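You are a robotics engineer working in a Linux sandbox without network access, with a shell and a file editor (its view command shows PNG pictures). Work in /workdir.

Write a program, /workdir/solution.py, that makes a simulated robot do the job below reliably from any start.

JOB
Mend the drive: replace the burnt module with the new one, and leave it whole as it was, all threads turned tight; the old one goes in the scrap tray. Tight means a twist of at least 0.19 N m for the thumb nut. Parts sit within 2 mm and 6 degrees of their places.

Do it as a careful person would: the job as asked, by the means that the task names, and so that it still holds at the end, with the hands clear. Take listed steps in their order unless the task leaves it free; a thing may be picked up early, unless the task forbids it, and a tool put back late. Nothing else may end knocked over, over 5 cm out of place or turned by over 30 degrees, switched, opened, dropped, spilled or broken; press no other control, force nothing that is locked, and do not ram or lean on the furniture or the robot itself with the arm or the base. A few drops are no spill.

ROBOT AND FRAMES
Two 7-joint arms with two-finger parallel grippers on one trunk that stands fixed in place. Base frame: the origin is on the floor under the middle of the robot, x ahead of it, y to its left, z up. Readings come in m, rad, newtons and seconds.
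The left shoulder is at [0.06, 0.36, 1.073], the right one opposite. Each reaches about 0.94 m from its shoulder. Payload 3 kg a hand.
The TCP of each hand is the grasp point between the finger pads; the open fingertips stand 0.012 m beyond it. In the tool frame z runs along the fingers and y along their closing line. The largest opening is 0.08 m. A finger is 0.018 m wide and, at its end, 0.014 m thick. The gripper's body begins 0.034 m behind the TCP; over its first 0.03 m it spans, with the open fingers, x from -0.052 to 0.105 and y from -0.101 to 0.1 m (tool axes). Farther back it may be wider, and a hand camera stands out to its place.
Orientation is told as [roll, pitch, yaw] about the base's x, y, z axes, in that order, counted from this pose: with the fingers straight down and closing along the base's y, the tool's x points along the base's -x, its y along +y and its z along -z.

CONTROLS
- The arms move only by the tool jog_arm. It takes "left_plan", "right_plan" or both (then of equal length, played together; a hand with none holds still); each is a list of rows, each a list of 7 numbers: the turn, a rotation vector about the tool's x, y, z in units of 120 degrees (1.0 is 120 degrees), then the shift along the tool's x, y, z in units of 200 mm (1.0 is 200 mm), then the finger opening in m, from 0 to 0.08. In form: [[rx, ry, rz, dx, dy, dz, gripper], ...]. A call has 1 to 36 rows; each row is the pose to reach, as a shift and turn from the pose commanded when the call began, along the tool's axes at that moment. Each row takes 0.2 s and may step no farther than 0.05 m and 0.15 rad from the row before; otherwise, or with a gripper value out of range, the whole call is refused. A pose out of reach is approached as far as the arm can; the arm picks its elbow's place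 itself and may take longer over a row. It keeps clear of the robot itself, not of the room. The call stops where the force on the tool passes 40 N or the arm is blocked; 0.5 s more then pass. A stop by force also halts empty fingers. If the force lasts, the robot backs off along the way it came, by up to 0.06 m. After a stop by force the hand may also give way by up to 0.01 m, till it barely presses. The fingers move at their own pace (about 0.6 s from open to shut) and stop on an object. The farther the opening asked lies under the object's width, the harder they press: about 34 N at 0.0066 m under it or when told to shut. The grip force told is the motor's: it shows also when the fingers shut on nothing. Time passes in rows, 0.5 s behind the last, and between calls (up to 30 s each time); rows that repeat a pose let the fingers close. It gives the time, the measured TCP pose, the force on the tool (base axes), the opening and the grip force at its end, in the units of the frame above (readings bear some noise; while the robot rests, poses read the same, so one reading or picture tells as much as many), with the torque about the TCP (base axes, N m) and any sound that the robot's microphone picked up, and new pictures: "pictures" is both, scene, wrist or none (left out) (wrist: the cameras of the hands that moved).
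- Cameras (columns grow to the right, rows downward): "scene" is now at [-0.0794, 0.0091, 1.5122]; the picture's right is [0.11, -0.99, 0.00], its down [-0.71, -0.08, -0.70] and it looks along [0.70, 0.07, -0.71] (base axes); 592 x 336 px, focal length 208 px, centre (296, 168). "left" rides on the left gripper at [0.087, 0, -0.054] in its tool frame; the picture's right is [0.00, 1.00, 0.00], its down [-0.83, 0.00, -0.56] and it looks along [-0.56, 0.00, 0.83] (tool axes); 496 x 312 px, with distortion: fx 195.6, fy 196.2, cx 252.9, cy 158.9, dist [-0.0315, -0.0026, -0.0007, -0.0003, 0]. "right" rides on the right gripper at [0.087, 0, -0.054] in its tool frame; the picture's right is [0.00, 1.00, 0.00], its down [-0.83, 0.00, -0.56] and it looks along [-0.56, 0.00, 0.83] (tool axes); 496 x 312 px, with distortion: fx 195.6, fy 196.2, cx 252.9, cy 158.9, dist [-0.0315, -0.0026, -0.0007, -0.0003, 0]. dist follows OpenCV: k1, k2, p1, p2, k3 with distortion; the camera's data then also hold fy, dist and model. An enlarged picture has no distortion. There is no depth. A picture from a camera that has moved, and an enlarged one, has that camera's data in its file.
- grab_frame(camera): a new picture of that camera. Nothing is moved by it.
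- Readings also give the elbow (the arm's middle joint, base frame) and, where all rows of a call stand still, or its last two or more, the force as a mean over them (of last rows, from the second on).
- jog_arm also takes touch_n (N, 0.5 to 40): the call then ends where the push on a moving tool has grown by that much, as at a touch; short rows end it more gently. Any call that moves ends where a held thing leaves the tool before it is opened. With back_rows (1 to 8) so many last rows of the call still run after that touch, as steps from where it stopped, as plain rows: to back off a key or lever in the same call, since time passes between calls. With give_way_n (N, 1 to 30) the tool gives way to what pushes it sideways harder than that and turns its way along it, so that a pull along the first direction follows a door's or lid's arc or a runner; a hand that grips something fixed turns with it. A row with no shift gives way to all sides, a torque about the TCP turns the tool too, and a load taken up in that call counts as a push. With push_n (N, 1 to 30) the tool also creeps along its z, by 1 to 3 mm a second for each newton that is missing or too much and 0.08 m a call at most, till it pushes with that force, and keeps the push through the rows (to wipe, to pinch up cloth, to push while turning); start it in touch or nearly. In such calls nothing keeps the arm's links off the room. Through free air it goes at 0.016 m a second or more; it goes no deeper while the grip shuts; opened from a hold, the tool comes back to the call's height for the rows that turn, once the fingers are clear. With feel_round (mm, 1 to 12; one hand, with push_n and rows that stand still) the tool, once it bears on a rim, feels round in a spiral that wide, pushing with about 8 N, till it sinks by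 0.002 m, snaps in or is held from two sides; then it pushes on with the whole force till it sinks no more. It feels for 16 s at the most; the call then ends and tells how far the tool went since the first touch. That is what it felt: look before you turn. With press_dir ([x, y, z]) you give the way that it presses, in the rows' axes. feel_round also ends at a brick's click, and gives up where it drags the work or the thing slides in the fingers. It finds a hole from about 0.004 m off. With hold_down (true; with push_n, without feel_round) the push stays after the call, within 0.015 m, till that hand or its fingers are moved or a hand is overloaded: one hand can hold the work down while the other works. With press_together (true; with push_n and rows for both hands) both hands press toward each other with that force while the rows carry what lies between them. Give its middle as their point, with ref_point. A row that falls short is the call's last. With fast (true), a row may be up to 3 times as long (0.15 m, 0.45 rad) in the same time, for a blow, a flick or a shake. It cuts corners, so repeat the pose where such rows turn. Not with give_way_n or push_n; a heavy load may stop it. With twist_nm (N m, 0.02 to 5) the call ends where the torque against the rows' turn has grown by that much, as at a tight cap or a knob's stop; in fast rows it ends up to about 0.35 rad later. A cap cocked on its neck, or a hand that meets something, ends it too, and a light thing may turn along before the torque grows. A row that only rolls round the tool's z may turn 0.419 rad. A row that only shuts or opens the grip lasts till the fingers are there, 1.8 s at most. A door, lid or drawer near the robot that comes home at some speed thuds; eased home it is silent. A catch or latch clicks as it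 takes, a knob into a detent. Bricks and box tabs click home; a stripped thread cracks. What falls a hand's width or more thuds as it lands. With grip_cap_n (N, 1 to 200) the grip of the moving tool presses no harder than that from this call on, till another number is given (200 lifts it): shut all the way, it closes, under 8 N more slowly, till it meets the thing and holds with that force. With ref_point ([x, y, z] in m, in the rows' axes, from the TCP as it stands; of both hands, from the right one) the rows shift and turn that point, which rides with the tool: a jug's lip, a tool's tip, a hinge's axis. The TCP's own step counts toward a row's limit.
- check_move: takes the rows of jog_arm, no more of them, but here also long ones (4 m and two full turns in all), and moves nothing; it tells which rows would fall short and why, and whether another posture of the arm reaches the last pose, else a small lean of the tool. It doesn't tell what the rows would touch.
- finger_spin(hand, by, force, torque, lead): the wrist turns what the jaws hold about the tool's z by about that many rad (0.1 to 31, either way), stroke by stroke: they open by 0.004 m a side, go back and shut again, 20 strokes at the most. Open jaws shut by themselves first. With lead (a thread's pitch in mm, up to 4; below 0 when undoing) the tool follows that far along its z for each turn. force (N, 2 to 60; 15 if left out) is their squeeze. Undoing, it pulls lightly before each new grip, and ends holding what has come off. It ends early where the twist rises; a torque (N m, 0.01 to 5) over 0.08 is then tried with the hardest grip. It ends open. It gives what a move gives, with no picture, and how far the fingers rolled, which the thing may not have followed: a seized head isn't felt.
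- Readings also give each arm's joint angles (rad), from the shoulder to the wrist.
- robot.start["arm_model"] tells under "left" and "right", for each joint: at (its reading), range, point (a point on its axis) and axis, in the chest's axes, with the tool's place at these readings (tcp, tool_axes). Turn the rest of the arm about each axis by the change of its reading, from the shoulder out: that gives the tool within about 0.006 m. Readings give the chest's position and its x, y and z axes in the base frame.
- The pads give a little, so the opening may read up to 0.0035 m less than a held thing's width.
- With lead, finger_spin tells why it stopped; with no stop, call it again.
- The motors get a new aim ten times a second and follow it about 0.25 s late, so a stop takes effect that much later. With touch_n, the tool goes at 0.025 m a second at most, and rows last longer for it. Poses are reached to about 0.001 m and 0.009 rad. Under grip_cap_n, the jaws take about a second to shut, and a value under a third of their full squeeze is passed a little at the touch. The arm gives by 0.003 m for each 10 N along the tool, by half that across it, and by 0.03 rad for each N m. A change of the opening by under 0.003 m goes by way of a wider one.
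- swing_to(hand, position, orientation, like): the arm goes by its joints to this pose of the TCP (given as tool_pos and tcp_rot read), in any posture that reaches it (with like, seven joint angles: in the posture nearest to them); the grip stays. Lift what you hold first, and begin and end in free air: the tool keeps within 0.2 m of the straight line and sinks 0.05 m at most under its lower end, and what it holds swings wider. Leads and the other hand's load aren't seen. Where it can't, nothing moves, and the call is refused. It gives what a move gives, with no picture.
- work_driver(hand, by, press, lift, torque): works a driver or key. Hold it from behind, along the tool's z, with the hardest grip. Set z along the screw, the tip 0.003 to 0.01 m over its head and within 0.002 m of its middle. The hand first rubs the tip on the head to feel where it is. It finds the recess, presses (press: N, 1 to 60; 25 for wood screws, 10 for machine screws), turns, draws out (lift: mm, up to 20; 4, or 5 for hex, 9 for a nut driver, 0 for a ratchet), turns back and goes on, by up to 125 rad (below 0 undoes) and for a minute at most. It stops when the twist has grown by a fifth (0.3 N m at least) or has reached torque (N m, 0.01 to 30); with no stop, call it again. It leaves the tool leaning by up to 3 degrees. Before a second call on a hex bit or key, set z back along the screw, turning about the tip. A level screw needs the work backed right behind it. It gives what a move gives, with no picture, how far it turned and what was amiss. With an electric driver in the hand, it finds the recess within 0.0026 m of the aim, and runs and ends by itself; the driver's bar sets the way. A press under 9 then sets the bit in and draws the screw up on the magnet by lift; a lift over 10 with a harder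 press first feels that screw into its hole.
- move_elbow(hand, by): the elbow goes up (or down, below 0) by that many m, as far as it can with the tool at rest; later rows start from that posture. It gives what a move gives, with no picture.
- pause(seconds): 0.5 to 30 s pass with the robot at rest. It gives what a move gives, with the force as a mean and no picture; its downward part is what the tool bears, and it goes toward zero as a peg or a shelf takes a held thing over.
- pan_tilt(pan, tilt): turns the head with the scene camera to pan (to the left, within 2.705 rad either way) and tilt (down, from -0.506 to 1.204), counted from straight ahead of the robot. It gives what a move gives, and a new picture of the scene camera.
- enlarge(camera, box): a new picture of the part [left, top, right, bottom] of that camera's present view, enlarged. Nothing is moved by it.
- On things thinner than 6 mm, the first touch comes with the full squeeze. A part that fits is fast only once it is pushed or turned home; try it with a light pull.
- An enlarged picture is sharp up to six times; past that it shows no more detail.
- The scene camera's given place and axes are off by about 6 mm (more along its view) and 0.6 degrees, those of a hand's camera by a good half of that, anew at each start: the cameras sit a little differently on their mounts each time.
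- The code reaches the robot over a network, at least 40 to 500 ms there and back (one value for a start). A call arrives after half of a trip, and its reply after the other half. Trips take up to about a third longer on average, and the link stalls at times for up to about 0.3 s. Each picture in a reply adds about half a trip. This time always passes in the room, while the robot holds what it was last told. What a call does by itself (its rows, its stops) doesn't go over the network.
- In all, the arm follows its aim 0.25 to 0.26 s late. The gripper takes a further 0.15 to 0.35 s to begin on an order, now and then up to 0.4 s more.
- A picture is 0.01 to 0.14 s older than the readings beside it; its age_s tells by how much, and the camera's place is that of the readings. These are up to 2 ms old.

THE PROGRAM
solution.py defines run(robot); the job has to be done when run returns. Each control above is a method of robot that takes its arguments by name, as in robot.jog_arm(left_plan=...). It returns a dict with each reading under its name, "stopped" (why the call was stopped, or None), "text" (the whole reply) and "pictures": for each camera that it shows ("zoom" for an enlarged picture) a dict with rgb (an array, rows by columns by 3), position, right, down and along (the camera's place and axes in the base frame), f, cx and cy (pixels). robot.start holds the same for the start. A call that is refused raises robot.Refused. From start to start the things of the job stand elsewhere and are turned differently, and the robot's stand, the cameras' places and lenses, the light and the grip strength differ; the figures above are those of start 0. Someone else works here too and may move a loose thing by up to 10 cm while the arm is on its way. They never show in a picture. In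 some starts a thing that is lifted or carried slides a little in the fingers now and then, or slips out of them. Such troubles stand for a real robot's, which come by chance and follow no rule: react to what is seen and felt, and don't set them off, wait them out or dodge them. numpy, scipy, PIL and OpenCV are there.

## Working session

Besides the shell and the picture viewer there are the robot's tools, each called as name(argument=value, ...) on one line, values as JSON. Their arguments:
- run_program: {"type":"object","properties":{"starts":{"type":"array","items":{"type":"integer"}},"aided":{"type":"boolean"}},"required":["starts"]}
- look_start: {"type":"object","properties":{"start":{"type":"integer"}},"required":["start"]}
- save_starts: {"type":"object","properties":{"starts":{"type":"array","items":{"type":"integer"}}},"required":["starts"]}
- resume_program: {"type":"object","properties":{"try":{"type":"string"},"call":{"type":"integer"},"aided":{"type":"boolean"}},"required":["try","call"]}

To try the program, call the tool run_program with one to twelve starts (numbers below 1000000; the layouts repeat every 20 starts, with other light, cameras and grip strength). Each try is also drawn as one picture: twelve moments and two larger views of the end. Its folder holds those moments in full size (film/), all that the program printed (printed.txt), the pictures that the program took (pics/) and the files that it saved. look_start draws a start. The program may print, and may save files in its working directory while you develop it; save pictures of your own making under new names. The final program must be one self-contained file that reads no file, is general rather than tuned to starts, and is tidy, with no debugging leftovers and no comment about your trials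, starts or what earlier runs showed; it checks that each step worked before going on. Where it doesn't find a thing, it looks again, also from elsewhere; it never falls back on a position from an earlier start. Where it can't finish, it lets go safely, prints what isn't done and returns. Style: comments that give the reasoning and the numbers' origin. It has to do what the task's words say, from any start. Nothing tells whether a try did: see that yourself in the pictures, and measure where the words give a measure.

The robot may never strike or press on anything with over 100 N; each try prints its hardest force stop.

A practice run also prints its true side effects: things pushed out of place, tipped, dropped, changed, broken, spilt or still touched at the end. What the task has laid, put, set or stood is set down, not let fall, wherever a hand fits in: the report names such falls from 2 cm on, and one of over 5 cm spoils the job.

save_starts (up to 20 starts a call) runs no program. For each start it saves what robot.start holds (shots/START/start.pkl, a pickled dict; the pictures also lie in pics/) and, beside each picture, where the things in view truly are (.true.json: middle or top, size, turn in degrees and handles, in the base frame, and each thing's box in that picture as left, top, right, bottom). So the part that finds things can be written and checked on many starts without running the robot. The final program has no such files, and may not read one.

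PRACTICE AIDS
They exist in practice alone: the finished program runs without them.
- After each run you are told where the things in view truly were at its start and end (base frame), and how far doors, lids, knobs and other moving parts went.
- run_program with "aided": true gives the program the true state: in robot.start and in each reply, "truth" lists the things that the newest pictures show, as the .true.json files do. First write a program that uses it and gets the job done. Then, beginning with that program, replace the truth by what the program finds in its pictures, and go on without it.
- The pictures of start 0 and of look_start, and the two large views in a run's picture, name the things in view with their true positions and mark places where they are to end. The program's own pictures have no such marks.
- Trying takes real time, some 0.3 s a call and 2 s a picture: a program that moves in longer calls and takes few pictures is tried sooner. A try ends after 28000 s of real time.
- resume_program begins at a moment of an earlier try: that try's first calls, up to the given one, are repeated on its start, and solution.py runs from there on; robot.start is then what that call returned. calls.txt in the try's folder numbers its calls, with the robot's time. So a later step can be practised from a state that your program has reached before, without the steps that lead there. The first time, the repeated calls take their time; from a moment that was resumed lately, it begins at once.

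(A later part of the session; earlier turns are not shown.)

View /workdir/v/a.png

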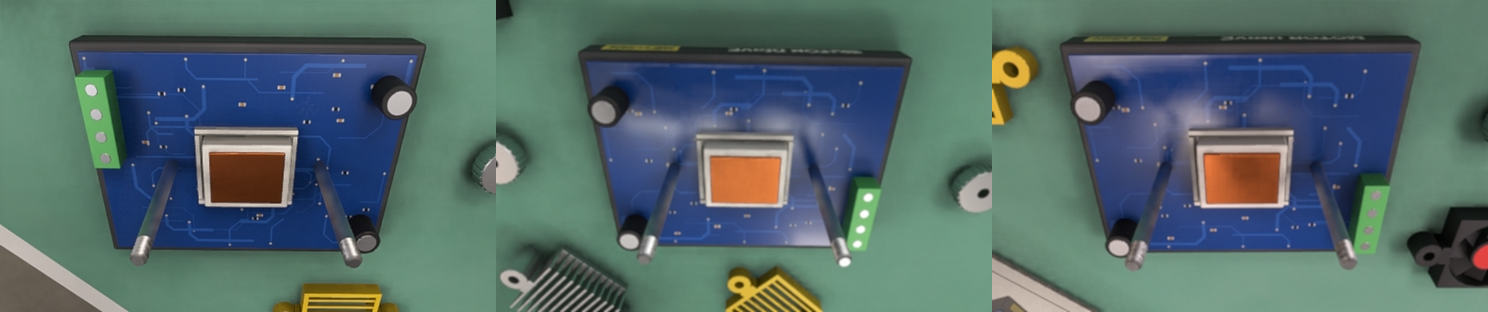

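run_program(starts=[401,403,406,407,408,409,410,416,404,405,419,400])

```text
start 401: the program ran to its end; ended at 738 s after 421 calls; force stops 0; side effects: none; picture: runs/052_start401/film.png
truly, at the start (base frame, m): motor drive middle [0.649, 0.241, 0.787], turned -163.0 degrees; new module middle [0.38, 0.078, 0.755], turned -38.0 degrees; drive heat sink middle [0.649, 0.24, 0.786], turned -163.0 degrees; drive fan middle [0.649, 0.24, 0.805], turned -163.0 degrees; finger guard middle [0.649, 0.241, 0.818], turned -163.0 degrees; thumb nut middle [0.683, 0.251, 0.83], turned -163.0 degrees; thumb nut middle [0.615, 0.23, 0.83], turned -163.0 degrees; scrap tray top [0.617, 0.023, 0.744], turned -25.0 degrees; scrap tray middle [0.617, 0.023, 0.752], turned -25.0 degrees; spares plate middle [0.38, 0.078, 0.744], turned -128.0 degrees; motor drive leaflet middle [0.798, -0.049, 0.873], turned -135.0 degrees
truly, at the end (base frame, m): motor drive middle [0.646, 0.244, 0.787], turned -165.0 degrees; new module middle [0.646, 0.245, 0.767], turned -165.0 degrees; drive heat sink middle [0.646, 0.244, 0.786], turned -165.0 degrees; drive fan middle [0.646, 0.244, 0.805], turned -165.0 degrees; finger guard middle [0.646, 0.244, 0.818], turned -165.0 degrees; thumb nut middle [0.681, 0.254, 0.83], turned 50.0 degrees; thumb nut middle [0.611, 0.235, 0.83], turned 64.0 degrees; burnt module middle [0.618, 0.026, 0.751], turned 156.0 degrees; scrap tray top [0.617, 0.023, 0.744], turned -25.0 degrees; spares plate middle [0.38, 0.078, 0.744], turned -128.0 degrees; scrap tray middle [0.617, 0.023, 0.752], turned -25.0 degrees
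The drive is mended, both nuts are tight and the burnt module lies in the scrap tray.

start 403: the program ran to its end; ended at 827 s after 443 calls; force stops 0; side effects: none; picture: runs/052_start403/film.png
truly, at the start (base frame, m): motor drive middle [0.768, 0.138, 0.787], turned -129.0 degrees; new module middle [0.445, 0.008, 0.755], turned -60.0 degrees; drive heat sink middle [0.768, 0.138, 0.786], turned -129.0 degrees; drive fan middle [0.768, 0.138, 0.805], turned -129.0 degrees; finger guard middle [0.768, 0.138, 0.818], turned -129.0 degrees; thumb nut middle [0.791, 0.166, 0.83], turned -129.0 degrees; thumb nut middle [0.746, 0.11, 0.83], turned -129.0 degrees; scrap tray top [0.558, -0.093, 0.744], turned 166.0 degrees; scrap tray middle [0.558, -0.093, 0.752], turned 166.0 degrees; motor drive leaflet middle [0.798, -0.119, 0.873], turned -135.0 degrees; spares plate middle [0.445, 0.008, 0.744], turned -150.0 degrees
truly, at the end (base frame, m): motor drive middle [0.762, 0.142, 0.787], turned -129.0 degrees; new module middle [0.762, 0.143, 0.767], turned -129.0 degrees; drive heat sink middle [0.762, 0.143, 0.786], turned -129.0 degrees; drive fan middle [0.762, 0.142, 0.805], turned -129.0 degrees; finger guard middle [0.762, 0.142, 0.818], turned -129.0 degrees; thumb nut middle [0.785, 0.17, 0.83], turned 93.0 degrees; thumb nut middle [0.74, 0.114, 0.83], turned 100.0 degrees; burnt module middle [0.555, -0.094, 0.751], turned 167.0 degrees; scrap tray top [0.558, -0.093, 0.744], turned 166.0 degrees; spares plate middle [0.445, 0.008, 0.744], turned -150.0 degrees; placer nozzle middle [0.868, 0.371, 0.769], turned -135.0 degrees; mini reel middle [0.919, 0.285, 0.793], turned -135.0 degrees
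The drive is mended, both nuts are tight and the burnt module lies in the scrap tray.

start 406: the program ran to its end; ended at 729 s after 419 calls; force stops 0; side effects: none; picture: runs/052_start406/film.png
truly, at the start (base frame, m): motor drive middle [0.667, 0.054, 0.787], turned -160.0 degrees; new module middle [0.523, -0.071, 0.755], turned -32.0 degrees; drive heat sink middle [0.667, 0.054, 0.786], turned -160.0 degrees; drive fan middle [0.667, 0.054, 0.805], turned -160.0 degrees; finger guard middle [0.667, 0.054, 0.818], turned -160.0 degrees; thumb nut middle [0.701, 0.066, 0.83], turned -160.0 degrees; thumb nut middle [0.633, 0.041, 0.83], turned -160.0 degrees; scrap tray top [0.601, -0.191, 0.744], turned -135.0 degrees; scrap tray middle [0.601, -0.191, 0.752], turned -135.0 degrees; motor drive leaflet middle [0.88, -0.172, 0.873], turned -137.0 degrees; spares plate middle [0.523, -0.071, 0.744], turned -122.0 degrees
truly, at the end (base frame, m): motor drive middle [0.665, 0.055, 0.787], turned -158.0 degrees; new module middle [0.665, 0.055, 0.767], turned -158.0 degrees; drive heat sink middle [0.665, 0.055, 0.786], turned -159.0 degrees; drive fan middle [0.665, 0.055, 0.805], turned -159.0 degrees; finger guard middle [0.665, 0.055, 0.818], turned -159.0 degrees; thumb nut middle [0.699, 0.068, 0.83], turned 79.0 degrees; thumb nut middle [0.632, 0.042, 0.83], turned 95.0 degrees; burnt module middle [0.603, -0.196, 0.751], turned -134.0 degrees; scrap tray top [0.601, -0.191, 0.744], turned -135.0 degrees; spares plate middle [0.523, -0.071, 0.744], turned -122.0 degrees
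The drive is mended, both nuts are tight and the burnt module lies in the scrap tray.

start 407: the program ran to its end; ended at 701 s after 404 calls; force stops 0; side effects: none; picture: runs/052_start407/film.png
truly, at the start (base frame, m): motor drive middle [0.641, 0.216, 0.787], turned -133.0 degrees; new module middle [0.394, 0.021, 0.755], turned -50.0 degrees; drive heat sink middle [0.641, 0.216, 0.786], turned -133.0 degrees; drive fan middle [0.641, 0.216, 0.805], turned -133.0 degrees; finger guard middle [0.641, 0.216, 0.818], turned -133.0 degrees; thumb nut middle [0.665, 0.242, 0.83], turned -133.0 degrees; thumb nut middle [0.616, 0.19, 0.83], turned -133.0 degrees; scrap tray top [0.527, -0.084, 0.744], turned -148.0 degrees; scrap tray middle [0.527, -0.084, 0.752], turned -148.0 degrees; spares plate middle [0.394, 0.021, 0.744], turned -140.0 degrees; motor drive leaflet middle [0.808, -0.059, 0.873], turned -134.0 degrees
truly, at the end (base frame, m): motor drive middle [0.637, 0.217, 0.787], turned -135.0 degrees; new module middle [0.637, 0.218, 0.767], turned -135.0 degrees; drive heat sink middle [0.637, 0.217, 0.786], turned -135.0 degrees; drive fan middle [0.637, 0.217, 0.805], turned -135.0 degrees; finger guard middle [0.636, 0.217, 0.818], turned -135.0 degrees; thumb nut middle [0.662, 0.243, 0.83], turned 98.0 degrees; thumb nut middle [0.611, 0.192, 0.83], turned 154.0 degrees; burnt module middle [0.527, -0.085, 0.751], turned -147.0 degrees; scrap tray top [0.527, -0.084, 0.744], turned -148.0 degrees; spares plate middle [0.394, 0.021, 0.744], turned -140.0 degrees
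The drive is mended, both nuts are tight and the burnt module lies in the scrap tray.

start 408: the program ran to its end; ended at 812 s after 438 calls; force stops 0; side effects: none; picture: runs/052_start408/film.png
truly, at the start (base frame, m): motor drive middle [0.77, 0.065, 0.787], turned -123.0 degrees; new module middle [0.488, -0.151, 0.755], turned -44.0 degrees; drive heat sink middle [0.77, 0.065, 0.786], turned -123.0 degrees; drive fan middle [0.77, 0.065, 0.805], turned -123.0 degrees; finger guard middle [0.77, 0.065, 0.818], turned -123.0 degrees; thumb nut middle [0.79, 0.095, 0.83], turned -123.0 degrees; thumb nut middle [0.75, 0.035, 0.83], turned -123.0 degrees; scrap tray top [0.614, -0.188, 0.744], turned 66.0 degrees; motor drive leaflet middle [0.833, -0.226, 0.873], turned -135.0 degrees; scrap tray middle [0.614, -0.188, 0.752], turned 66.0 degrees; spares plate middle [0.488, -0.151, 0.744], turned -134.0 degrees
truly, at the end (base frame, m): motor drive middle [0.765, 0.068, 0.787], turned -122.0 degrees; drive heat sink middle [0.765, 0.068, 0.786], turned -122.0 degrees; drive fan middle [0.765, 0.067, 0.805], turned -123.0 degrees; finger guard middle [0.765, 0.068, 0.818], turned -123.0 degrees; thumb nut middle [0.785, 0.098, 0.83], turned -47.0 degrees; thumb nut middle [0.746, 0.037, 0.83], turned -42.0 degrees; burnt module middle [0.615, -0.189, 0.751], turned -129.0 degrees; scrap tray top [0.614, -0.188, 0.744], turned 66.0 degrees; placer nozzle middle [0.903, 0.265, 0.769], turned -135.0 degrees
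The drive is mended, both nuts are tight and the burnt module lies in the scrap tray.

start 409: the program ran to its end; ended at 926 s after 478 calls; force stops 0; side effects: none; picture: runs/052_start409/film.png
truly, at the start (base frame, m): motor drive middle [0.703, 0.079, 0.787], turned -150.0 degrees; new module middle [0.437, -0.018, 0.755], turned -57.0 degrees; drive heat sink middle [0.703, 0.079, 0.786], turned -150.0 degrees; drive fan middle [0.703, 0.079, 0.805], turned -150.0 degrees; finger guard middle [0.703, 0.079, 0.818], turned -150.0 degrees; thumb nut middle [0.734, 0.097, 0.83], turned -150.0 degrees; thumb nut middle [0.672, 0.061, 0.83], turned -150.0 degrees; scrap tray top [0.546, -0.086, 0.744], turned 171.0 degrees; scrap tray middle [0.546, -0.086, 0.752], turned 171.0 degrees; motor drive leaflet middle [0.747, -0.146, 0.873], turned -135.0 degrees; spares plate middle [0.437, -0.018, 0.744], turned -147.0 degrees
truly, at the end (base frame, m): motor drive middle [0.7, 0.08, 0.787], turned -149.0 degrees; new module middle [0.701, 0.08, 0.767], turned -148.0 degrees; drive heat sink middle [0.7, 0.08, 0.786], turned -149.0 degrees; drive fan middle [0.7, 0.08, 0.805], turned -149.0 degrees; finger guard middle [0.7, 0.08, 0.818], turned -149.0 degrees; thumb nut middle [0.731, 0.099, 0.83], turned 79.0 degrees; thumb nut middle [0.67, 0.061, 0.83], turned -89.0 degrees; burnt module middle [0.546, -0.087, 0.751], turned 170.0 degrees; scrap tray top [0.546, -0.086, 0.744], turned 171.0 degrees; spares plate middle [0.437, -0.018, 0.744], turned -147.0 degrees; scrap tray middle [0.546, -0.086, 0.752], turned 171.0 degrees
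Trying again, as the heat sink slipped out of the fingers.
The drive is mended, both nuts are tight and the burnt module lies in the scrap tray.

start 410: the program ran to its end; ended at 738 s after 414 calls; force stops 0; side effects: none; picture: runs/052_start410/film.png
truly, at the start (base frame, m): motor drive middle [0.701, 0.069, 0.787], turned -134.0 degrees; new module middle [0.439, -0.028, 0.755], turned -44.0 degrees; drive heat sink middle [0.701, 0.069, 0.786], turned -134.0 degrees; drive fan middle [0.701, 0.069, 0.805], turned -134.0 degrees; finger guard middle [0.701, 0.069, 0.818], turned -134.0 degrees; thumb nut middle [0.726, 0.095, 0.83], turned -134.0 degrees; thumb nut middle [0.677, 0.043, 0.83], turned -134.0 degrees; scrap tray top [0.601, -0.12, 0.744], turned -135.0 degrees; scrap tray middle [0.601, -0.12, 0.752], turned -135.0 degrees; spares plate middle [0.439, -0.028, 0.744], turned -134.0 degrees; motor drive leaflet middle [0.84, -0.134, 0.873], turned -135.0 degrees
truly, at the end (base frame, m): motor drive middle [0.701, 0.069, 0.787], turned -134.0 degrees; new module middle [0.701, 0.069, 0.767], turned -134.0 degrees; drive heat sink middle [0.701, 0.069, 0.786], turned -134.0 degrees; drive fan middle [0.701, 0.068, 0.805], turned -134.0 degrees; finger guard middle [0.701, 0.068, 0.818], turned -134.0 degrees; thumb nut middle [0.726, 0.095, 0.83], turned 85.0 degrees; thumb nut middle [0.676, 0.043, 0.83], turned 97.0 degrees; burnt module middle [0.603, -0.117, 0.751], turned -137.0 degrees; scrap tray top [0.601, -0.12, 0.744], turned -135.0 degrees; spares plate middle [0.439, -0.028, 0.744], turned -134.0 degrees
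The drive is mended, both nuts are tight and the burnt module lies in the scrap tray.

start 416: the program ran to its end; ended at 708 s after 424 calls; force stops 0; side effects: none; picture: runs/052_start416/film.png
truly, at the start (base frame, m): motor drive middle [0.691, 0.11, 0.787], turned -145.0 degrees; new module middle [0.382, 0.084, 0.755], turned -56.0 degrees; drive heat sink middle [0.691, 0.109, 0.786], turned -145.0 degrees; drive fan middle [0.691, 0.109, 0.805], turned -145.0 degrees; finger guard middle [0.691, 0.11, 0.818], turned -145.0 degrees; thumb nut middle [0.72, 0.13, 0.83], turned -145.0 degrees; thumb nut middle [0.661, 0.089, 0.83], turned -145.0 degrees; scrap tray top [0.497, 0.192, 0.744], turned -52.0 degrees; spares plate middle [0.382, 0.084, 0.744], turned -146.0 degrees; scrap tray middle [0.497, 0.192, 0.752], turned -52.0 degrees
truly, at the end (base frame, m): motor drive middle [0.687, 0.112, 0.787], turned -147.0 degrees; new module middle [0.687, 0.112, 0.767], turned -147.0 degrees; drive heat sink middle [0.687, 0.112, 0.786], turned -147.0 degrees; drive fan middle [0.687, 0.112, 0.805], turned -147.0 degrees; finger guard middle [0.687, 0.111, 0.818], turned -147.0 degrees; thumb nut middle [0.717, 0.131, 0.83], turned 82.0 degrees; thumb nut middle [0.657, 0.092, 0.83], turned 142.0 degrees; burnt module middle [0.496, 0.19, 0.751], turned 127.0 degrees; scrap tray top [0.497, 0.192, 0.744], turned -52.0 degrees; scrap tray middle [0.497, 0.192, 0.752], turned -52.0 degrees; spares plate middle [0.382, 0.084, 0.744], turned -146.0 degrees; motor drive leaflet middle [0.798, -0.049, 0.873], turned -135.0 degrees
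The drive is mended, both nuts are tight and the burnt module lies in the scrap tray.

start 404: the program ran to its end; ended at 879 s after 438 calls; force stops 0; side effects: none; picture: runs/052_start404/film.png
truly, at the start (base frame, m): motor drive middle [0.663, 0.245, 0.787], turned -129.0 degrees; new module middle [0.35, 0.107, 0.755], turned -57.0 degrees; drive heat sink middle [0.663, 0.245, 0.786], turned -129.0 degrees; drive fan middle [0.663, 0.245, 0.805], turned -129.0 degrees; finger guard middle [0.663, 0.245, 0.818], turned -129.0 degrees; thumb nut middle [0.686, 0.273, 0.83], turned -129.0 degrees; thumb nut middle [0.64, 0.217, 0.83], turned -129.0 degrees; burnt module middle [0.663, 0.245, 0.767], turned -129.0 degrees; scrap tray top [0.575, -0.011, 0.744], turned -77.0 degrees; motor drive leaflet middle [0.798, -0.049, 0.873], turned -135.0 degrees; scrap tray middle [0.575, -0.011, 0.752], turned -77.0 degrees; spares plate middle [0.35, 0.107, 0.744], turned -147.0 degrees
truly, at the end (base frame, m): motor drive middle [0.662, 0.244, 0.787], turned -126.0 degrees; new module middle [0.663, 0.244, 0.767], turned 53.0 degrees; drive heat sink middle [0.662, 0.244, 0.786], turned -127.0 degrees; drive fan middle [0.662, 0.244, 0.805], turned -127.0 degrees; finger guard middle [0.662, 0.244, 0.818], turned -126.0 degrees; thumb nut middle [0.684, 0.273, 0.83], turned 102.0 degrees; thumb nut middle [0.641, 0.215, 0.83], turned 153.0 degrees; burnt module middle [0.575, -0.01, 0.751], turned -77.0 degrees; scrap tray top [0.575, -0.011, 0.744], turned -77.0 degrees; spares plate middle [0.35, 0.107, 0.744], turned -147.0 degrees; scrap tray middle [0.575, -0.011, 0.752], turned -77.0 degrees
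Trying again, as the new module slipped out of the fingers.
The drive is mended, both nuts are tight and the burnt module lies in the scrap tray.

start 405: the program ran to its end; ended at 832 s after 435 calls; force stops 0; side effects: none; picture: runs/052_start405/film.png
truly, at the start (base frame, m): motor drive middle [0.745, 0.137, 0.787], turned -90.0 degrees; new module middle [0.505, -0.022, 0.755], turned -41.0 degrees; drive heat sink middle [0.745, 0.137, 0.786], turned -90.0 degrees; drive fan middle [0.745, 0.137, 0.805], turned -90.0 degrees; finger guard middle [0.745, 0.137, 0.818], turned -90.0 degrees; thumb nut middle [0.745, 0.173, 0.83], turned -90.0 degrees; thumb nut middle [0.745, 0.101, 0.83], turned -90.0 degrees; scrap tray top [0.601, -0.12, 0.744], turned -135.0 degrees; spares plate middle [0.505, -0.022, 0.744], turned -131.0 degrees; scrap tray middle [0.601, -0.12, 0.752], turned -135.0 degrees
truly, at the end (base frame, m): motor drive middle [0.735, 0.135, 0.787], turned -93.0 degrees; drive heat sink middle [0.735, 0.135, 0.786], turned -93.0 degrees; drive fan middle [0.735, 0.135, 0.805], turned -93.0 degrees; finger guard middle [0.735, 0.135, 0.818], turned -93.0 degrees; thumb nut middle [0.737, 0.171, 0.83], turned 134.0 degrees; thumb nut middle [0.733, 0.099, 0.83], turned -175.0 degrees; burnt module middle [0.601, -0.12, 0.751], turned -136.0 degrees; scrap tray top [0.601, -0.12, 0.744], turned -135.0 degrees; spares plate middle [0.505, -0.022, 0.744], turned -131.0 degrees
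The drive is mended, both nuts are tight and the burnt module lies in the scrap tray.

start 419: the program ran to its end; ended at 881 s after 452 calls; force stops 0; side effects: none; picture: runs/052_start419/film.png
truly, at the start (base frame, m): motor drive middle [0.774, 0.065, 0.787], turned -161.0 degrees; new module middle [0.467, -0.109, 0.755], turned -41.0 degrees; drive heat sink middle [0.774, 0.065, 0.786], turned -161.0 degrees; drive fan middle [0.774, 0.065, 0.805], turned -161.0 degrees; finger guard middle [0.774, 0.065, 0.818], turned -161.0 degrees; thumb nut middle [0.808, 0.077, 0.83], turned -161.0 degrees; thumb nut middle [0.74, 0.053, 0.83], turned -161.0 degrees; scrap tray top [0.701, -0.124, 0.744], turned 22.0 degrees; spares plate middle [0.467, -0.109, 0.744], turned -131.0 degrees; scrap tray middle [0.701, -0.124, 0.752], turned 22.0 degrees
truly, at the end (base frame, m): motor drive middle [0.758, 0.074, 0.787], turned -160.0 degrees; new module middle [0.758, 0.074, 0.767], turned -160.0 degrees; drive heat sink middle [0.758, 0.074, 0.786], turned -160.0 degrees; drive fan middle [0.758, 0.074, 0.805], turned -160.0 degrees; finger guard middle [0.758, 0.074, 0.818], turned -160.0 degrees; thumb nut middle [0.792, 0.087, 0.83], turned 33.0 degrees; thumb nut middle [0.724, 0.062, 0.83], turned 96.0 degrees; burnt module middle [0.701, -0.124, 0.751], turned -156.0 degrees; scrap tray top [0.701, -0.124, 0.744], turned 22.0 degrees
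The drive is mended, both nuts are tight and the burnt module lies in the scrap tray.

start 400: the program ran to its end; ended at 847 s after 464 calls; force stops 0; side effects: none; picture: runs/052_start400/film.png
truly, at the start (base frame, m): motor drive middle [0.812, 0.095, 0.787], turned -140.0 degrees; new module middle [0.564, -0.011, 0.755], turned -38.0 degrees; drive heat sink middle [0.812, 0.095, 0.786], turned -140.0 degrees; drive fan middle [0.812, 0.095, 0.805], turned -140.0 degrees; finger guard middle [0.812, 0.095, 0.818], turned -140.0 degrees; thumb nut middle [0.84, 0.118, 0.83], turned -140.0 degrees; thumb nut middle [0.785, 0.071, 0.83], turned -140.0 degrees; scrap tray top [0.672, -0.049, 0.744], turned -135.0 degrees; spares plate middle [0.564, -0.011, 0.744], turned -128.0 degrees; scrap tray middle [0.672, -0.049, 0.752], turned -135.0 degrees
truly, at the end (base frame, m): motor drive middle [0.793, 0.104, 0.787], turned -140.0 degrees; new module middle [0.793, 0.104, 0.767], turned -140.0 degrees; drive heat sink middle [0.793, 0.103, 0.786], turned -140.0 degrees; drive fan middle [0.793, 0.103, 0.805], turned -140.0 degrees; finger guard middle [0.793, 0.103, 0.818], turned -140.0 degrees; thumb nut middle [0.82, 0.127, 0.83], turned 92.0 degrees; thumb nut middle [0.765, 0.08, 0.83], turned 146.0 degrees; burnt module middle [0.672, -0.049, 0.751], turned -135.0 degrees; scrap tray top [0.672, -0.05, 0.744], turned -135.0 degrees; spares plate middle [0.564, -0.011, 0.744], turned -128.0 degrees; scrap tray middle [0.672, -0.05, 0.752], turned -135.0 degrees
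The drive is mended, both nuts are tight and the burnt module lies in the scrap tray.
```

```bash
cd /workdir; ls; wc -l solution.py src/*.py; cmp solution.py old/c13b/solution.py 2>&1; ls old/c13b; ls -d tries/* 2>/dev/null | tail -30
```

```text
__pycache__
build.sh
dev
ed.py
lg.sh
mont.py
old
pics
runs
shots
solution.py
src
start0
tab.py
tw.sh
v
  1901 solution.py
    87 src/a_geom.py
   220 src/b_shapes.py
   235 src/c_eye.py
   134 src/d_hand.py
   190 src/e_bench.py
   368 src/f_look.py
   667 src/g_job.py
  3802 total
cmp: old/c13b/solution.py: No such file or directory
a_geom.py
b_shapes.py
c_eye.py
d_hand.py
e_bench.py
f_look.py
g_job.py
```

```bash
cd /workdir; ls runs | tail -20; ls runs/* -d | tail -3; cat build.sh; cat src/g_job.py
```

```text
051_start315
051_start317
051_start318
051_start319
051_start320
051_start322
051_start324
051_start325
052_start400
052_start401
052_start403
052_start404
052_start405
052_start406
052_start407
052_start408
052_start409
052_start410
052_start416
052_start419
runs/052_start410
runs/052_start416
runs/052_start419
#!/bin/bash
# build.sh [extra files]: joins the sources into solution.py
cd /workdir; cat src/*.py "$@" > solution.py; python -m py_compile solution.py && wc -l solution.py
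# ---------------------------------------------------------------- the job

STROKE = 2 * WRIST_PLAY + 0.012  # three quarters of a turn, so that the pads meet flats again
PITCH = 1 * MM  # of the studs' thread
THREAD = 6.0  # turns from where a nut takes to where it meets the guard, 6 mm lower
NUT_OPEN = 0.035
NUT_HOLD = 0.0205  # a light hold for running the nut, which lets it find its own axis
TIGHT = 0.42  # N m: 0.19 is asked; rubbing and the readings' noise may make up another 0.2
BEAR_DOWN = 4.5 * MM  # some 10 N on the nut; under its own 13 N alone the drive would turn along


class Job(Scene):
    """The steps of the job. Each can be begun anew after a Trouble, from whatever state that left."""

    def __init__(self, robot):
        super().__init__(robot)
        self.dragged = np.zeros(3)  # how far the drive was slid
        self.tried = []  # tool poses of the grips tried on fallen parts
        self.turns = dict.fromkeys(self.nuts, 0.0)  # how far each nut has been screwed on again

    # ------------------------------------------------------------ first look

    def find_bench(self):
        """Find the mat with the head's camera. Returns its near part's middle and the heading across it."""
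        picture = self.robot.start["pictures"]["scene"]
        for pan in (0.2, -0.3, 0.7, None):
            if self.bench.see_mat([View(picture, frame())]):
                near = self.bench.places[self.bench.mat & (length(self.bench.places[..., :2] - SHOULDER) < REACH)]
                if len(near):
                    sides = np.diff(self.bench.corners[:3], axis=0)
                    across = sides[np.argmin(length(sides))]
                    return near.mean(0), wrap(np.arctan2(across[1], across[0]), np.pi)
            if pan is not None:
                picture = self.robot.pan_tilt(pan=pan, tilt=0.8)["pictures"]["scene"]
        raise Trouble("the bench isn't found")

    def survey(self):
        """Look over the bench from high up until the drive, the tray and the new module are found."""
        middle, yaw = self.find_bench()
        wanted, views = (*self.supports, self.new), []
        for thing in wanted:
            thing.put(None)
        for ahead, aside, swing in ((-0.09, 0.14, 0), (-0.09, -0.12, 0), (-0.02, 0, 0.8), (-0.02, 0, -0.8), (0, -0.2, 0)):
            place = carry(standing(middle, yaw), (ahead, aside, 0.31))  # the leaflets are 0.27 m high
            self.go(raised(self.hand.pose, max(0, place[2] - self.hand.pose[2, 3])),
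                    tool(within_reach(place), yaw + swing), opening=WIDE)
            if not views:
                view = self.look()
                green = view.coloured("green") > 0
                if green.mean() > 0.05:
                    self.balance = MAT_RGB / np.median(view.rgb[green] * 255, 0)
            views.append(self.look())
            if len(views) < 2 or not self.bench.see_mat(views):
                continue
            for thing in wanted:
                fit = max((fit for view in views for fit in self.search(view, thing)), key=evidence, default=NO_FIT)
                if fit.share >= GLIMPSED:
                    thing.put(self.turned_as_before(thing, fit.pose))
            if all(thing.local is not None for thing in wanted if thing is not self.plate):
                return views
        raise Trouble("not found: " + ", ".join(thing.name for thing in wanted if thing.local is None))

    def calibrate(self, wide):
        """Fit the camera's mount and the drive's pose together, in pictures from all round the drive.

        Turning the hand tells the mount's shift from the drive's; moving it does so for their headings.
        """
        views = []
        for wrist, aside, height in ((0.4, 0.03, 0.16), (-1.3, -0.03, 0.14), (-3.0, 0.02, 0.15)):
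            heading = standing(self.drive.pose[:3, 3], bearing(self.drive.middle) + wrist)
            self.travel(tool(within_reach(carry(heading, (0, aside, height))), yaw_of(heading)))
            views.append(self.look_at(self.drive, 0.02))
        parts = [(member.shape, frame() if member is self.drive else member.local) for member in self.group(self.drive)]
        fits = [self.match([view], self.drive, [self.drive.pose], grid(*[spread(0.016, 0.002)] * 3), 2 * MM,
                           np.array([0.01, 0.01, 0.03, 3 * MM, 3 * MM, 3 * MM])) for view in views]
        if min(fit.share for fit in fits) < SEEN:
            raise Trouble("the drive isn't where it was seen")
        # Each picture alone puts the drive a little elsewhere: by the mount's shift, turned with the hand.
        rows = np.vstack([np.hstack([np.eye(3)[:, :2], -view.pose[:3, :3]]) for view in views])
        seen = np.concatenate([fit.pose[:3, 3] - self.drive.pose[:3, 3] for fit in fits])
        solved = np.linalg.lstsq(rows, seen, rcond=None)[0]
        pose = standing(self.drive.pose[:3, 3] + (*solved[:2], 0), yaw_of(fits[0].pose))
        for group in (views, views + wide):
            mount = self.mount @ frame(solved[2:]) if group is views else views[0].mount
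            for view in group:
                view.mount, view.others = mount, []
            pose = refine(group, parts, pose, LEVEL, slack=2 * MM, mount_freedom=MOUNT).pose
        if any(refine([view], parts, pose, 0 * LEVEL).share < 0.85 * fit.share for view, fit in zip(views, fits)):
            raise Trouble("the pictures of the drive don't agree")
        self.mount = views[0].mount
        self.drive.put(pose)
        return views

    def get_bearings(self):
        Hand(self.robot, "right").move(tool((0.35, -0.40, 1.15), 0))  # out of the left arm's way
        wide = self.survey()
        close = self.calibrate(wide)
        for thing in (self.tray, self.plate, self.new):
            for view in wide:
                self.notice(thing, view)
        self.bench.see_mat(wide + close)
        self.bench.see_strangers(wide + close, self.bodies())

    # ------------------------------------------------------------ taking and setting down

    def find_drive(self, view=None):
        """Measure the drive from where the hand is. False if it had to be searched for."""
        if self.spot(self.drive, view):
            return True
        self.seek(self.drive)
        return False

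    def locate(self, thing, goal):
        """Measure a part from right above it, or search for it."""
        for _ in range(3):
            if thing.lost:
                break
            self.hover(thing, yaw_of(thing.pose @ self.best_grip(thing, goal)))
            view = self.look_at(thing.carrier or thing)
            if thing.carrier is not self.drive or self.find_drive(view):
                expected = thing.pose
                if not self.spot(thing, view):
                    break
                if apart(expected, thing.pose)[0] < 5 * MM:  # else the picture may have cut it off
                    return
        self.seek(thing)

    def is_on_drive(self, thing):
        return np.all(np.abs(carry(inv(self.drive.pose), thing.middle)[:2]) < self.drive.size[:2] / 2 + 0.01)

    def is_on_stud(self, nut):
        x, y, z = carry(inv(self.drive.pose @ nut.seat), nut.pose[:3, 3])
        return np.hypot(x, y) < 2.5 * MM and -2 * MM < z < 9 * MM and tilt_of(nut.pose) < 10 * DEG

    def way_out(self, thing, pose):
        """For a module between the studs, the level direction out to the side of the tool pose; else zero."""
        x, y, z = carry(inv(self.drive.pose), thing.middle)
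        if thing not in (self.burnt, self.new) or abs(x) > 0.012 or abs(y) > 0.025 or z > 0.045:
            return np.zeros(3)
        return self.drive.pose[:3, 1] * np.sign(carry(inv(self.drive.pose) @ pose, (0, 0, -0.05))[1])

    def best_grip(self, thing, goal):
        cloud, relief = hand_cloud(thing.width + 0.01), self.bench.relief(self.bodies(but=[thing]), 0)
        return min(thing.grips, key=lambda grip: sum(self.awkwardness(pose @ grip, cloud, relief)
                                                     for pose in (thing.pose, goal) if pose is not None))

    def loose_grip(self, thing):
        """A free grip, with its width, on a part that lies anyhow: a new one that is firm and rights the part."""
        options, relief = [], self.bench.relief([], 0)
        for grip, width, area in thing.loose_grips():
            pose, cloud = thing.pose @ grip, hand_cloud(width + 0.012)
            if self.bench.headroom(relief, carry(pose, cloud)) > 1.5 * MM:
                lever = length((carry(pose, (0, 0, 0.006)) - thing.middle)[:2])
                again = sum(np.all(np.array(apart(pose, other)) < (0.01, 20 * DEG)) for other in self.tried)
                cost = (thing.rest(grip)[0] + 20 * MM ** 2 / area + 10 * lever + 0.1 * (np.pi - tilt_of(pose))
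                        + self.awkwardness(pose, cloud, relief) + 0.6 * again)
                options.append((cost, grip, width))
        for margin in (2.5 * MM, MM, 0):
            for _, grip, width in sorted(options, key=lambda option: option[0]):
                if self.is_free(thing.pose @ grip, width + 0.012, margin):
                    self.tried.append(thing.pose @ grip)
                    return grip, width
        raise Trouble(f"there is no room for the fingers round the {thing.name}")

    def shut_on(self, thing, grip, width):
        self.hand.grip(0.0)
        if abs(self.hand.gap + 0.001 - width) > 0.003:  # the pads give about 1 mm
            raise Trouble(f"the fingers didn't close on the {thing.name}")
        self.grasped = self.hand.gap
        thing.put(self.hand.pose @ inv(grip), self.hand)

    def take(self, thing, grip, width):
        """Shut the fingers on a part with the tool at grip, and lift it clear."""
        target = thing.pose @ grip
        above = thing.shape.highest(thing.pose) + 0.019 - target[2, 3]  # the fingertips 5 mm over its top
        out = self.way_out(thing, target)  # the fingers pass the studs by 2 mm only, so they come from the side
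        self.travel(frame(0.03 * out) @ raised(target, above + 0.01), width + (0.010 if out.any() else 0.014))
        thing.lose()  # should it not end in the fingers, they may have pushed it
        self.settle(frame(0.004 * out) @ raised(target, above))
        if self.touch(target, 10, step=4 * MM) > 3 * MM:
            raise Trouble(f"the fingers met something on the way to the {thing.name}")
        if apart(self.hand.pose, target)[0] > 0.7 * MM:
            self.settle(target)
        if thing in self.nuts and tilt_of(target) > 175 * DEG and abs(thing.pose[2, 2]) > 0.98:
            self.find_flats(WRIST_MIDDLE)
        self.shut_on(thing, grip, width)
        self.lift()
        self.inspect_load()

    def pick(self, thing, goal=None):
        """Take a part from wherever it is, with a grip that also suits the goal pose.

        One that has fallen or lies far out is first stood up on the mat nearby, in up to three moves.
        Scrap is taken as it lies.
        """
        for _ in range(5):
            self.locate(thing, goal)
            if thing in self.nuts and self.is_on_stud(thing):  # the thread may have taken it, so it has to be turned
                thing.put(thing.pose, self.drive)
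                self.turns[thing] = 0.0
                raise Trouble(f"the {thing.name} has dropped onto its stud")
            grip = self.best_grip(thing, goal)
            is_handy = tilt_of(thing.pose) < 4 * DEG and stretch_of(thing.pose @ grip) < STRETCHED
            if thing.carrier is self.drive or (is_handy and self.is_free(thing.pose @ grip, thing.width + 0.01)):
                return self.take(thing, grip, thing.width)
            self.take(thing, *self.loose_grip(thing))
            if thing.is_scrap:
                return None
            self.park()
            thing.lose()  # so that it is seen from all sides again
        raise Trouble(f"the {thing.name} can't be stood up")

    def lift(self):
        """Straight up, just clear of the ground or else off the studs; a module leaves between them."""
        thing, start = self.held, self.hand.pose
        out, on_drive, height = self.way_out(thing, start), self.is_on_drive(thing), SPARE + 0.003
        if on_drive and thing not in (self.burnt, self.new):
            height += BENCH + STUD_TOP * MM - thing.shape.lowest(thing.pose)
        # The drive would come along at some 12 N. A stop or two may be only rubbing on the studs.
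        if all(self.touch(raised(start, height), 8, step=5 * MM) < -3 * MM for _ in range(3)):
            self.touch(start, 3)
            self.release(self.drive if on_drive else None)
            raise Trouble(f"the {thing.name} doesn't come free")
        if out.any():
            self.go(frame(0.01 * out) @ raised(start, height), frame(0.06 * out) @ raised(start, height), step=0.015)

    def release(self, carrier=None):
        thing, start = self.held, self.hand.pose
        thing.put(thing.pose, carrier)
        out = self.way_out(thing, start)
        self.hand.grip(min(WIDE, self.hand.gap + 0.011))
        self.go(frame(0.004 * out) @ raised(start, 0.012), frame(0.012 * out) @ raised(start, 0.03), step=0.01)

    def over(self, place):
        """The tool pose in which the load touches the place, a frame on its support."""
        grip = inv(self.held.local)
        return place @ self.held.rest(grip)[1] @ grip

    def set_down(self, place, carrier=None):
        """Lower the load until it stands on the place, and let go. The hand keeps its heading."""
        place = standing(place[:3, 3], yaw_of(self.hand.pose) - yaw_of(self.over(frame())))
        thing, target = self.held, self.over(place)
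        distance, angle = apart(self.hand.pose, raised(target, SPARE))
        if distance > 0.015 or angle > 3 * DEG:
            self.travel(raised(target, SPARE))
        if self.touch(raised(target, -4 * MM), 5) > 8 * MM:
            raise Trouble(f"something is in the way under the {thing.name}")
        settled = place @ thing.rest(inv(thing.local))[2]
        thing.put(frame((self.hand.pose - target)[:3, 3] * (1, 1, 0)) @ settled, self.hand)
        self.release(carrier)
        if tilt_of(settled) > DEG or apart(settled, self.hand.pose @ inv(target) @ place)[1] > 3 * DEG:
            thing.lose()

    def parking_place(self):
        """A place for the load on free mat nearby, with room for the hand and away from the edge."""
        thing, bench, over = self.held, self.bench, self.over(frame())
        relief, cloud = bench.relief(self.bodies(), 6 * MM), hand_cloud(min(WIDE, thing.width + 0.02))
< truncated lines 284-399 >
...ng)

    def check_hold(self):
        """A load that has slid far is better set down and taken anew."""
        distance, angle = min((apart(inv(self.held.local), grip) for grip in self.held.grips), key=lambda gap: gap[1])
        if distance > 0.007 or angle > 8 * DEG:
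            raise Trouble(f"the {self.held.name} has slid in the fingers")

    def check_seated(self, thing):
        """See that a part sits within the 2 mm and 6 degrees that are asked. If not, a look from aside decides."""
        believed = thing.local
        for swing in (0, np.copysign(0.7, WRIST_MIDDLE - self.hand.wrist)):
            self.hover(thing, yaw_of(self.hand.pose) + swing)
            view = self.look_at(self.drive)
            if not self.find_drive(view):
                view = self.look_at(self.drive)
            thing.local = believed
            if self.spot(thing, view):
                distance, angle = apart(thing.local, thing.seat)
                if distance < 1.9 * MM and abs(wrap(angle, np.pi)) < 5 * DEG:
                    return
        raise Trouble(f"the {thing.name} isn't seen in its place")

    # ------------------------------------------------------------ the nuts

    def slide_drive(self, way):
        """Take the whole drive by its stack and slide it along the mat."""
        fan = self.layers[1]
        cloud, relief = hand_cloud(WIDE), self.bench.relief([], 0)
        grip = min((grip @ turn((0, lean, 0)) for grip in fan.grips for lean in (0, -0.17, 0.17)),
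                   key=lambda grip: self.awkwardness(fan.pose @ grip, cloud, relief))
        self.hover(self.drive, yaw_of(fan.pose @ grip))
        if not self.find_drive():
            raise Trouble("the drive was moved")
        target = raised(fan.pose @ grip, 0.001)
        short = max(0, stretch_of(target) - STRETCHED)  # the wide fingers make up for what the arm lacks
        target[:2, 3] -= short * (target[:2, 3] - SHOULDER) / length(target[:2, 3] - SHOULDER)
        self.travel(raised(target, 0.04), WIDE)
        self.settle(raised(target, 0.028))
        if self.touch(target, 10, step=4 * MM) > 3 * MM:
            raise Trouble("the fingers met something on the way to the drive")
        self.hand.grip(0.0)
        start, before = self.hand.pose, self.drive.pose
        self.go(raised(start, 0.002), frame(way) @ raised(start, 0.002), frame(way) @ start, step=0.003)
        self.drive.put(frame((self.hand.pose - start)[:3, 3] * (1, 1, 0)) @ before)
        self.dragged += (self.drive.pose - before)[:3, 3]
        self.hand.grip(0.07)
        self.go(raised(self.hand.pose, 0.045), step=0.015)
        self.hover(self.drive, yaw_of(self.hand.pose))
        self.find_drive()

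    def bring_within_reach(self):
        """Turning a nut needs the hand upright over it, which a stretched arm can't do."""
        far = max((carry(self.drive.pose, nut.seat[:3, 3])[:2] - SHOULDER for nut in self.nuts), key=length)
        if length(far) > REACH + 0.008:
            self.slide_drive(-np.array([*far, 0]) * (1 - (REACH - 0.002) / length(far)))

    def slide_back(self):
        """Leave the drive within 2 cm of where it stood; the last bit may be beyond the arm."""
        if length(self.dragged) > 0.03:
            self.slide_drive(self.dragged * (0.02 / length(self.dragged) - 1))

    def nut_grip(self, nut, wrist):
        """The tool pose at the nut, on its flats, with the last joint as near to that angle as they allow."""
        yaw = bearing(nut.middle) + wrist
        return tool(carry(nut.pose, nut.grips[0][:3, 3]), yaw + wrap(yaw_of(nut.pose) - yaw, np.pi / 4))

    def find_flats(self, wrist):
        """Across its corners the nut is 1.5 mm wider, and the hold is unsteady; roll towards that wrist angle then."""
        self.hand.grip(NUT_HOLD)
        if self.hand.gap > 0.0246:
            self.hand.roll(np.copysign(np.pi / 8, wrap(wrist_of(self.hand.pose) - wrist)), NUT_OPEN)

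    def straddle(self, nut, wrist):
        """Bring the open fingers round a nut on its stud. False if none is seen there from any side."""
        for heading in (wrist, WRIST_MIDDLE, 2 * WRIST_MIDDLE - wrist, wrist):
            self.bring_within_reach()
            self.travel(raised(self.nut_grip(nut, heading), 0.04), 0.06)
            view = self.look_at(self.drive)
            if self.find_drive(view) and self.nut_height(nut, view) is not None:
                break
        else:
            nut.lose()
            return False
        target = self.nut_grip(nut, wrist)
        if heading != wrist:
            self.travel(raised(target, 0.04))
        self.go(raised(target, 0.016), opening=NUT_OPEN + 0.003)
        self.settle(raised(target, 0.016))
        if self.touch(target, 10, step=4 * MM) > 3 * MM:
            raise Trouble(f"the fingers met something on the way to the {nut.name}")
        self.settle(target)
        return True

    def unscrew(self, nut):
        """Undo a nut stroke by stroke until a light pull lifts it, and set it aside."""
        if nut.carrier is not self.drive or not self.straddle(nut, WRIST_MIDDLE - WRIST_PLAY):
            return self.set_aside(nut)
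        self.find_flats(WRIST_MIDDLE - WRIST_PLAY)
        turns_left = THREAD + 0.2 - max(0, nut.local[2, 3] - nut.seat[2, 3]) / PITCH
        for stroke in range(15):
            if self.hand.roll(-STROKE, NUT_HOLD if stroke else 0.0, PITCH):  # the first one breaks it loose
                raise Trouble(f"the {nut.name} doesn't turn")
            turns_left -= STROKE / (2 * np.pi)
            if turns_left < 0:  # a free nut may stop a pull too, as its side load on the stud falls away
                on_thread = self.hand.pose
                if any(self.touch(raised(on_thread, 6 * MM), 3.5, step=MM) > -2.5 * MM for _ in range(3)):
                    break
                self.hand.move(on_thread)
            self.hand.roll(STROKE, NUT_OPEN)
        else:
            raise Trouble(f"the {nut.name} doesn't come off")
        self.shut_on(nut, nut.grips[0], nut.width)
        self.lift()
        self.inspect_load()
        return self.park()

    def start_nut(self, nut):
        """Set a nut on its stud and turn it until the thread has taken it."""
        self.bring_within_reach()
        self.pick(nut)
        stud = nut.seat[:3, 3] * (1, 1, 0) + UP * STUD_TOP * MM

        def over_stud(height):
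            tip = carry(self.drive.pose, stud) + UP * height
            upright = tool((0, 0, 0), bearing(tip) + WRIST_MIDDLE + WRIST_PLAY)
            return frame(tip - carry(upright, nut.local[:3, 3])) @ upright

        self.travel(over_stud(SPARE + 0.002))
        self.line_up(lambda: over_stud(0.004))
        if length(nut.local[:2, 3]) > 3.5 * MM or nut.local[2, 3] > 0.022 or np.pi - tilt_of(nut.local) > 4 * DEG:
            raise Trouble(f"the {nut.name} has slid in the fingers")
        # Over the stud it sinks by 4 mm. If it bears on the tip instead, the hand feels round for the hole.
        if self.touch(over_stud(-0.006), 5, step=1.5 * MM) > 4 * MM:
            self.hand.grip(0.0, push_n=5, feel_round=3)
            self.check_load()
        if (self.hand.pose - over_stud(-0.006))[2, 3] > 4 * MM:
            raise Trouble(f"the {nut.name} doesn't go onto its stud")
        axis = [float(nut.local[0, 3]), 0.0, 0.0]
        self.turns[nut] = 0.0
        self.screw(nut, STROKE, 0.0, step=0.3, push_n=4, ref_point=axis)
        self.check_load()
        nut.put(standing([*carry(self.drive.pose, stud)[:2], nut.pose[2, 3]], yaw_of(self.hand.pose)), self.drive)
        self.hand.roll(-STROKE, NUT_OPEN, ref_point=axis)

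    def screw(self, nut, angle, opening, **options):
        """Roll the hand with the nut and count how far that went. Returns why it was stopped, if so."""
        heading, wrist = yaw_of(self.hand.pose), self.hand.wrist
        stopped = self.hand.roll(angle, opening, **options)
        roughly = wrist - self.hand.wrist  # the other joints take a small part of the turn
        self.turns[nut] += (roughly + wrap(heading - yaw_of(self.hand.pose) - roughly)) / (2 * np.pi)
        return stopped

    def screw_on(self, nut):
        """Run a nut down to just over the guard.

        The stack stands on the narrow module, so a nut that goes farther alone tips it and jams. There is
        no twist to tell of that, so the turns are counted. The pictures, good to some 0.6 mm, are too
        coarse for it, but they show if the count is out by a whole turn.
        """
        if nut.carrier is not self.drive or not self.straddle(nut, WRIST_MIDDLE + WRIST_PLAY):
            self.start_nut(nut)
        misses, stops = [], 0
        for _ in range(16):
            view = self.look_at(self.drive)
            height = self.nut_height(nut, view) if self.find_drive(view) else None
            if height is None:
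                raise Trouble(f"the {nut.name} isn't seen on its stud")
            misses.append(THREAD - height / PITCH - self.turns[nut])
            if len(misses) > 2 and abs(np.median(misses[-3:])) > 1.1:
                self.turns[nut] += np.median(misses[-3:])
                misses = []
            left = (THREAD - 0.04 - self.turns[nut]) * 2 * np.pi
            if height < 1.5 * MM and (left < 0.15 or stops):
                return
            if stops > 1:
                self.unscrew(nut)
                raise Trouble(f"the {nut.name} was cocked")
            if left < 0.15:
                continue
            target = tool(carry(nut.pose, nut.grips[0][:3, 3]), yaw_of(self.hand.pose))
            if apart(self.hand.pose, target)[0] > 0.8 * MM:
                self.go(target)
            self.hand.grip(NUT_HOLD)
            before = self.turns[nut]
            options = {"push_n": 4, "step": 0.3} if height > 5.6 * MM else {"twist_nm": 0.12, "pitch": PITCH}
            stops = stops + 1 if self.screw(nut, min(left, STROKE), NUT_HOLD, **options) else 0
            nut.put(standing(nut.pose[:3, 3], yaw_of(self.hand.pose)), self.drive)
            flats = int(8 * (self.turns[nut] - before) + 0.2)
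            self.hand.roll(-flats * np.pi / 4, NUT_OPEN)
        raise Trouble(f"the {nut.name} doesn't run down")

    def wring(self):
        """Turn in small steps until the nut sets the full twist against the resting hand. False at the wrist's end.

        The twist rises by about 0.6 N m a radian. If it stays over 0.33 N m for eight steps, or the
        nut's corners begin to spread the pads, no more is to be had, and that is well over what is asked.
        """
        twists, gap = [0.0], self.hand.gap
        while self.hand.wrist > WRIST_MIDDLE - WRIST_PLAY:
            if self.hand.roll(0.12 if len(twists) > 1 and twists[-1] < 0.22 else 0.05, 0.0, PITCH) or len(twists) > 80:
                raise Trouble("the hand can't turn the nut")
            twists.append(self.hand.twist)
            high = sum(twist > 0.33 for twist in twists)
            if high > 7 or (high > 1 and (np.mean(twists[-2:]) > TIGHT or self.hand.gap > gap + 0.5 * MM)):
                return True
        return False

    def tighten(self, nut):
        near = apart(self.hand.pose, self.nut_grip(nut, wrist_of(self.hand.pose)))[0] < 3 * MM
        if not near and not self.straddle(nut, WRIST_MIDDLE + WRIST_PLAY):
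            raise Trouble(f"the {nut.name} isn't seen on its stud")
        for _ in range(3):
            self.find_flats(WRIST_MIDDLE)
            self.hand.grip(0.0)
            self.hand.advance(BEAR_DOWN)
            tight = self.wring()
            self.hand.advance(-BEAR_DOWN)
            nut.put(standing(nut.pose[:3, 3], yaw_of(self.hand.pose)), self.drive)
            if tight:
                self.hand.grip(NUT_OPEN)
                return self.go(raised(self.hand.pose, 0.03), step=0.01)
            self.hand.roll(-STROKE, NUT_OPEN)
        raise Trouble(f"the {nut.name} doesn't get tight")

    # ------------------------------------------------------------ all of it

    def recover(self):
        """Empty the hand and get it clear, whatever it was doing."""
        self.check_load()
        if self.held:
            if self.is_on_drive(self.held) and self.held.pose[2, 3] < BENCH + STUD_TOP * MM + 0.005:
                self.lift()
            self.park()
        else:
            self.hand.grip(min(WIDE, max(self.hand.gap + 0.01, NUT_OPEN)))
            self.go(raised(self.hand.pose, 0.03), step=0.008)

    def attempt(self, action, *arguments, tries=8):
        for left in reversed(range(tries)):
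            try:
                if left < tries - 1:
                    self.recover()
                return action(*arguments)
            except (Trouble, self.robot.Refused) as trouble:
                if not left:
                    raise Trouble(trouble) from trouble
                print(f"Trying again, as {trouble}.")

    def finish(self):
        """Check the whole once more. A finger may hide a nut, so there are looks from other sides."""
        self.check_seated(self.layers[-1])
        nuts = self.nuts
        for wrist in (0, 1.5, -1.5):
            self.hover(self.drive, bearing(self.drive.middle) + WRIST_MIDDLE + wrist)
            view = self.look_at(self.drive)
            if self.find_drive(view):
                heights = [self.nut_height(nut, view) for nut in nuts]
                nuts = [nut for nut, height in zip(nuts, heights) if height is None or height > 1.5 * MM]
            if not nuts:
                return
        raise Trouble(f"the {nuts[0].name} isn't seen down on the guard")

    def withdraw(self):
        self.travel(tool(within_reach([*(self.hand.pose[:2, 3] + SHOULDER) / 2 + (0.15, 0), BENCH + 0.3]), 0), WIDE)

    def steps(self):
        return [("find the things", self.get_bearings),
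                *((f"take the {nut.name} off", self.unscrew, nut) for nut in self.nuts),
                *((f"lift the {part.name} off", self.set_aside, part) for part in reversed(self.layers)),
                ("scrap the burnt module", self.scrap, self.burnt),
                *((f"fit the {part.name}", self.fit, part) for part in (self.new, *self.layers)),
                *((f"screw the {nut.name} on", self.screw_on, nut) for nut in self.nuts),
                *((f"tighten the {nut.name}", self.tighten, nut) for nut in reversed(self.nuts)),
                ("slide the drive back", self.slide_back),
                ("check the drive", self.finish)]


def run(robot):
    job = Job(robot)
    steps = job.steps()
    try:
        while steps:
            job.attempt(*steps[0][1:])
            steps.pop(0)
    except Trouble as trouble:
        print(f"Stopped, as {trouble}. Not done: " + "; ".join(step[0] for step in steps))
    try:
        if steps:
            job.attempt(job.recover, tries=2)
        job.attempt(job.withdraw, tries=2)
    except Trouble:
        print("The hand can't be taken clear.")
    if not steps:
        print("The drive is mended, both nuts are tight and the burnt module lies in the scrap tray.")
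```

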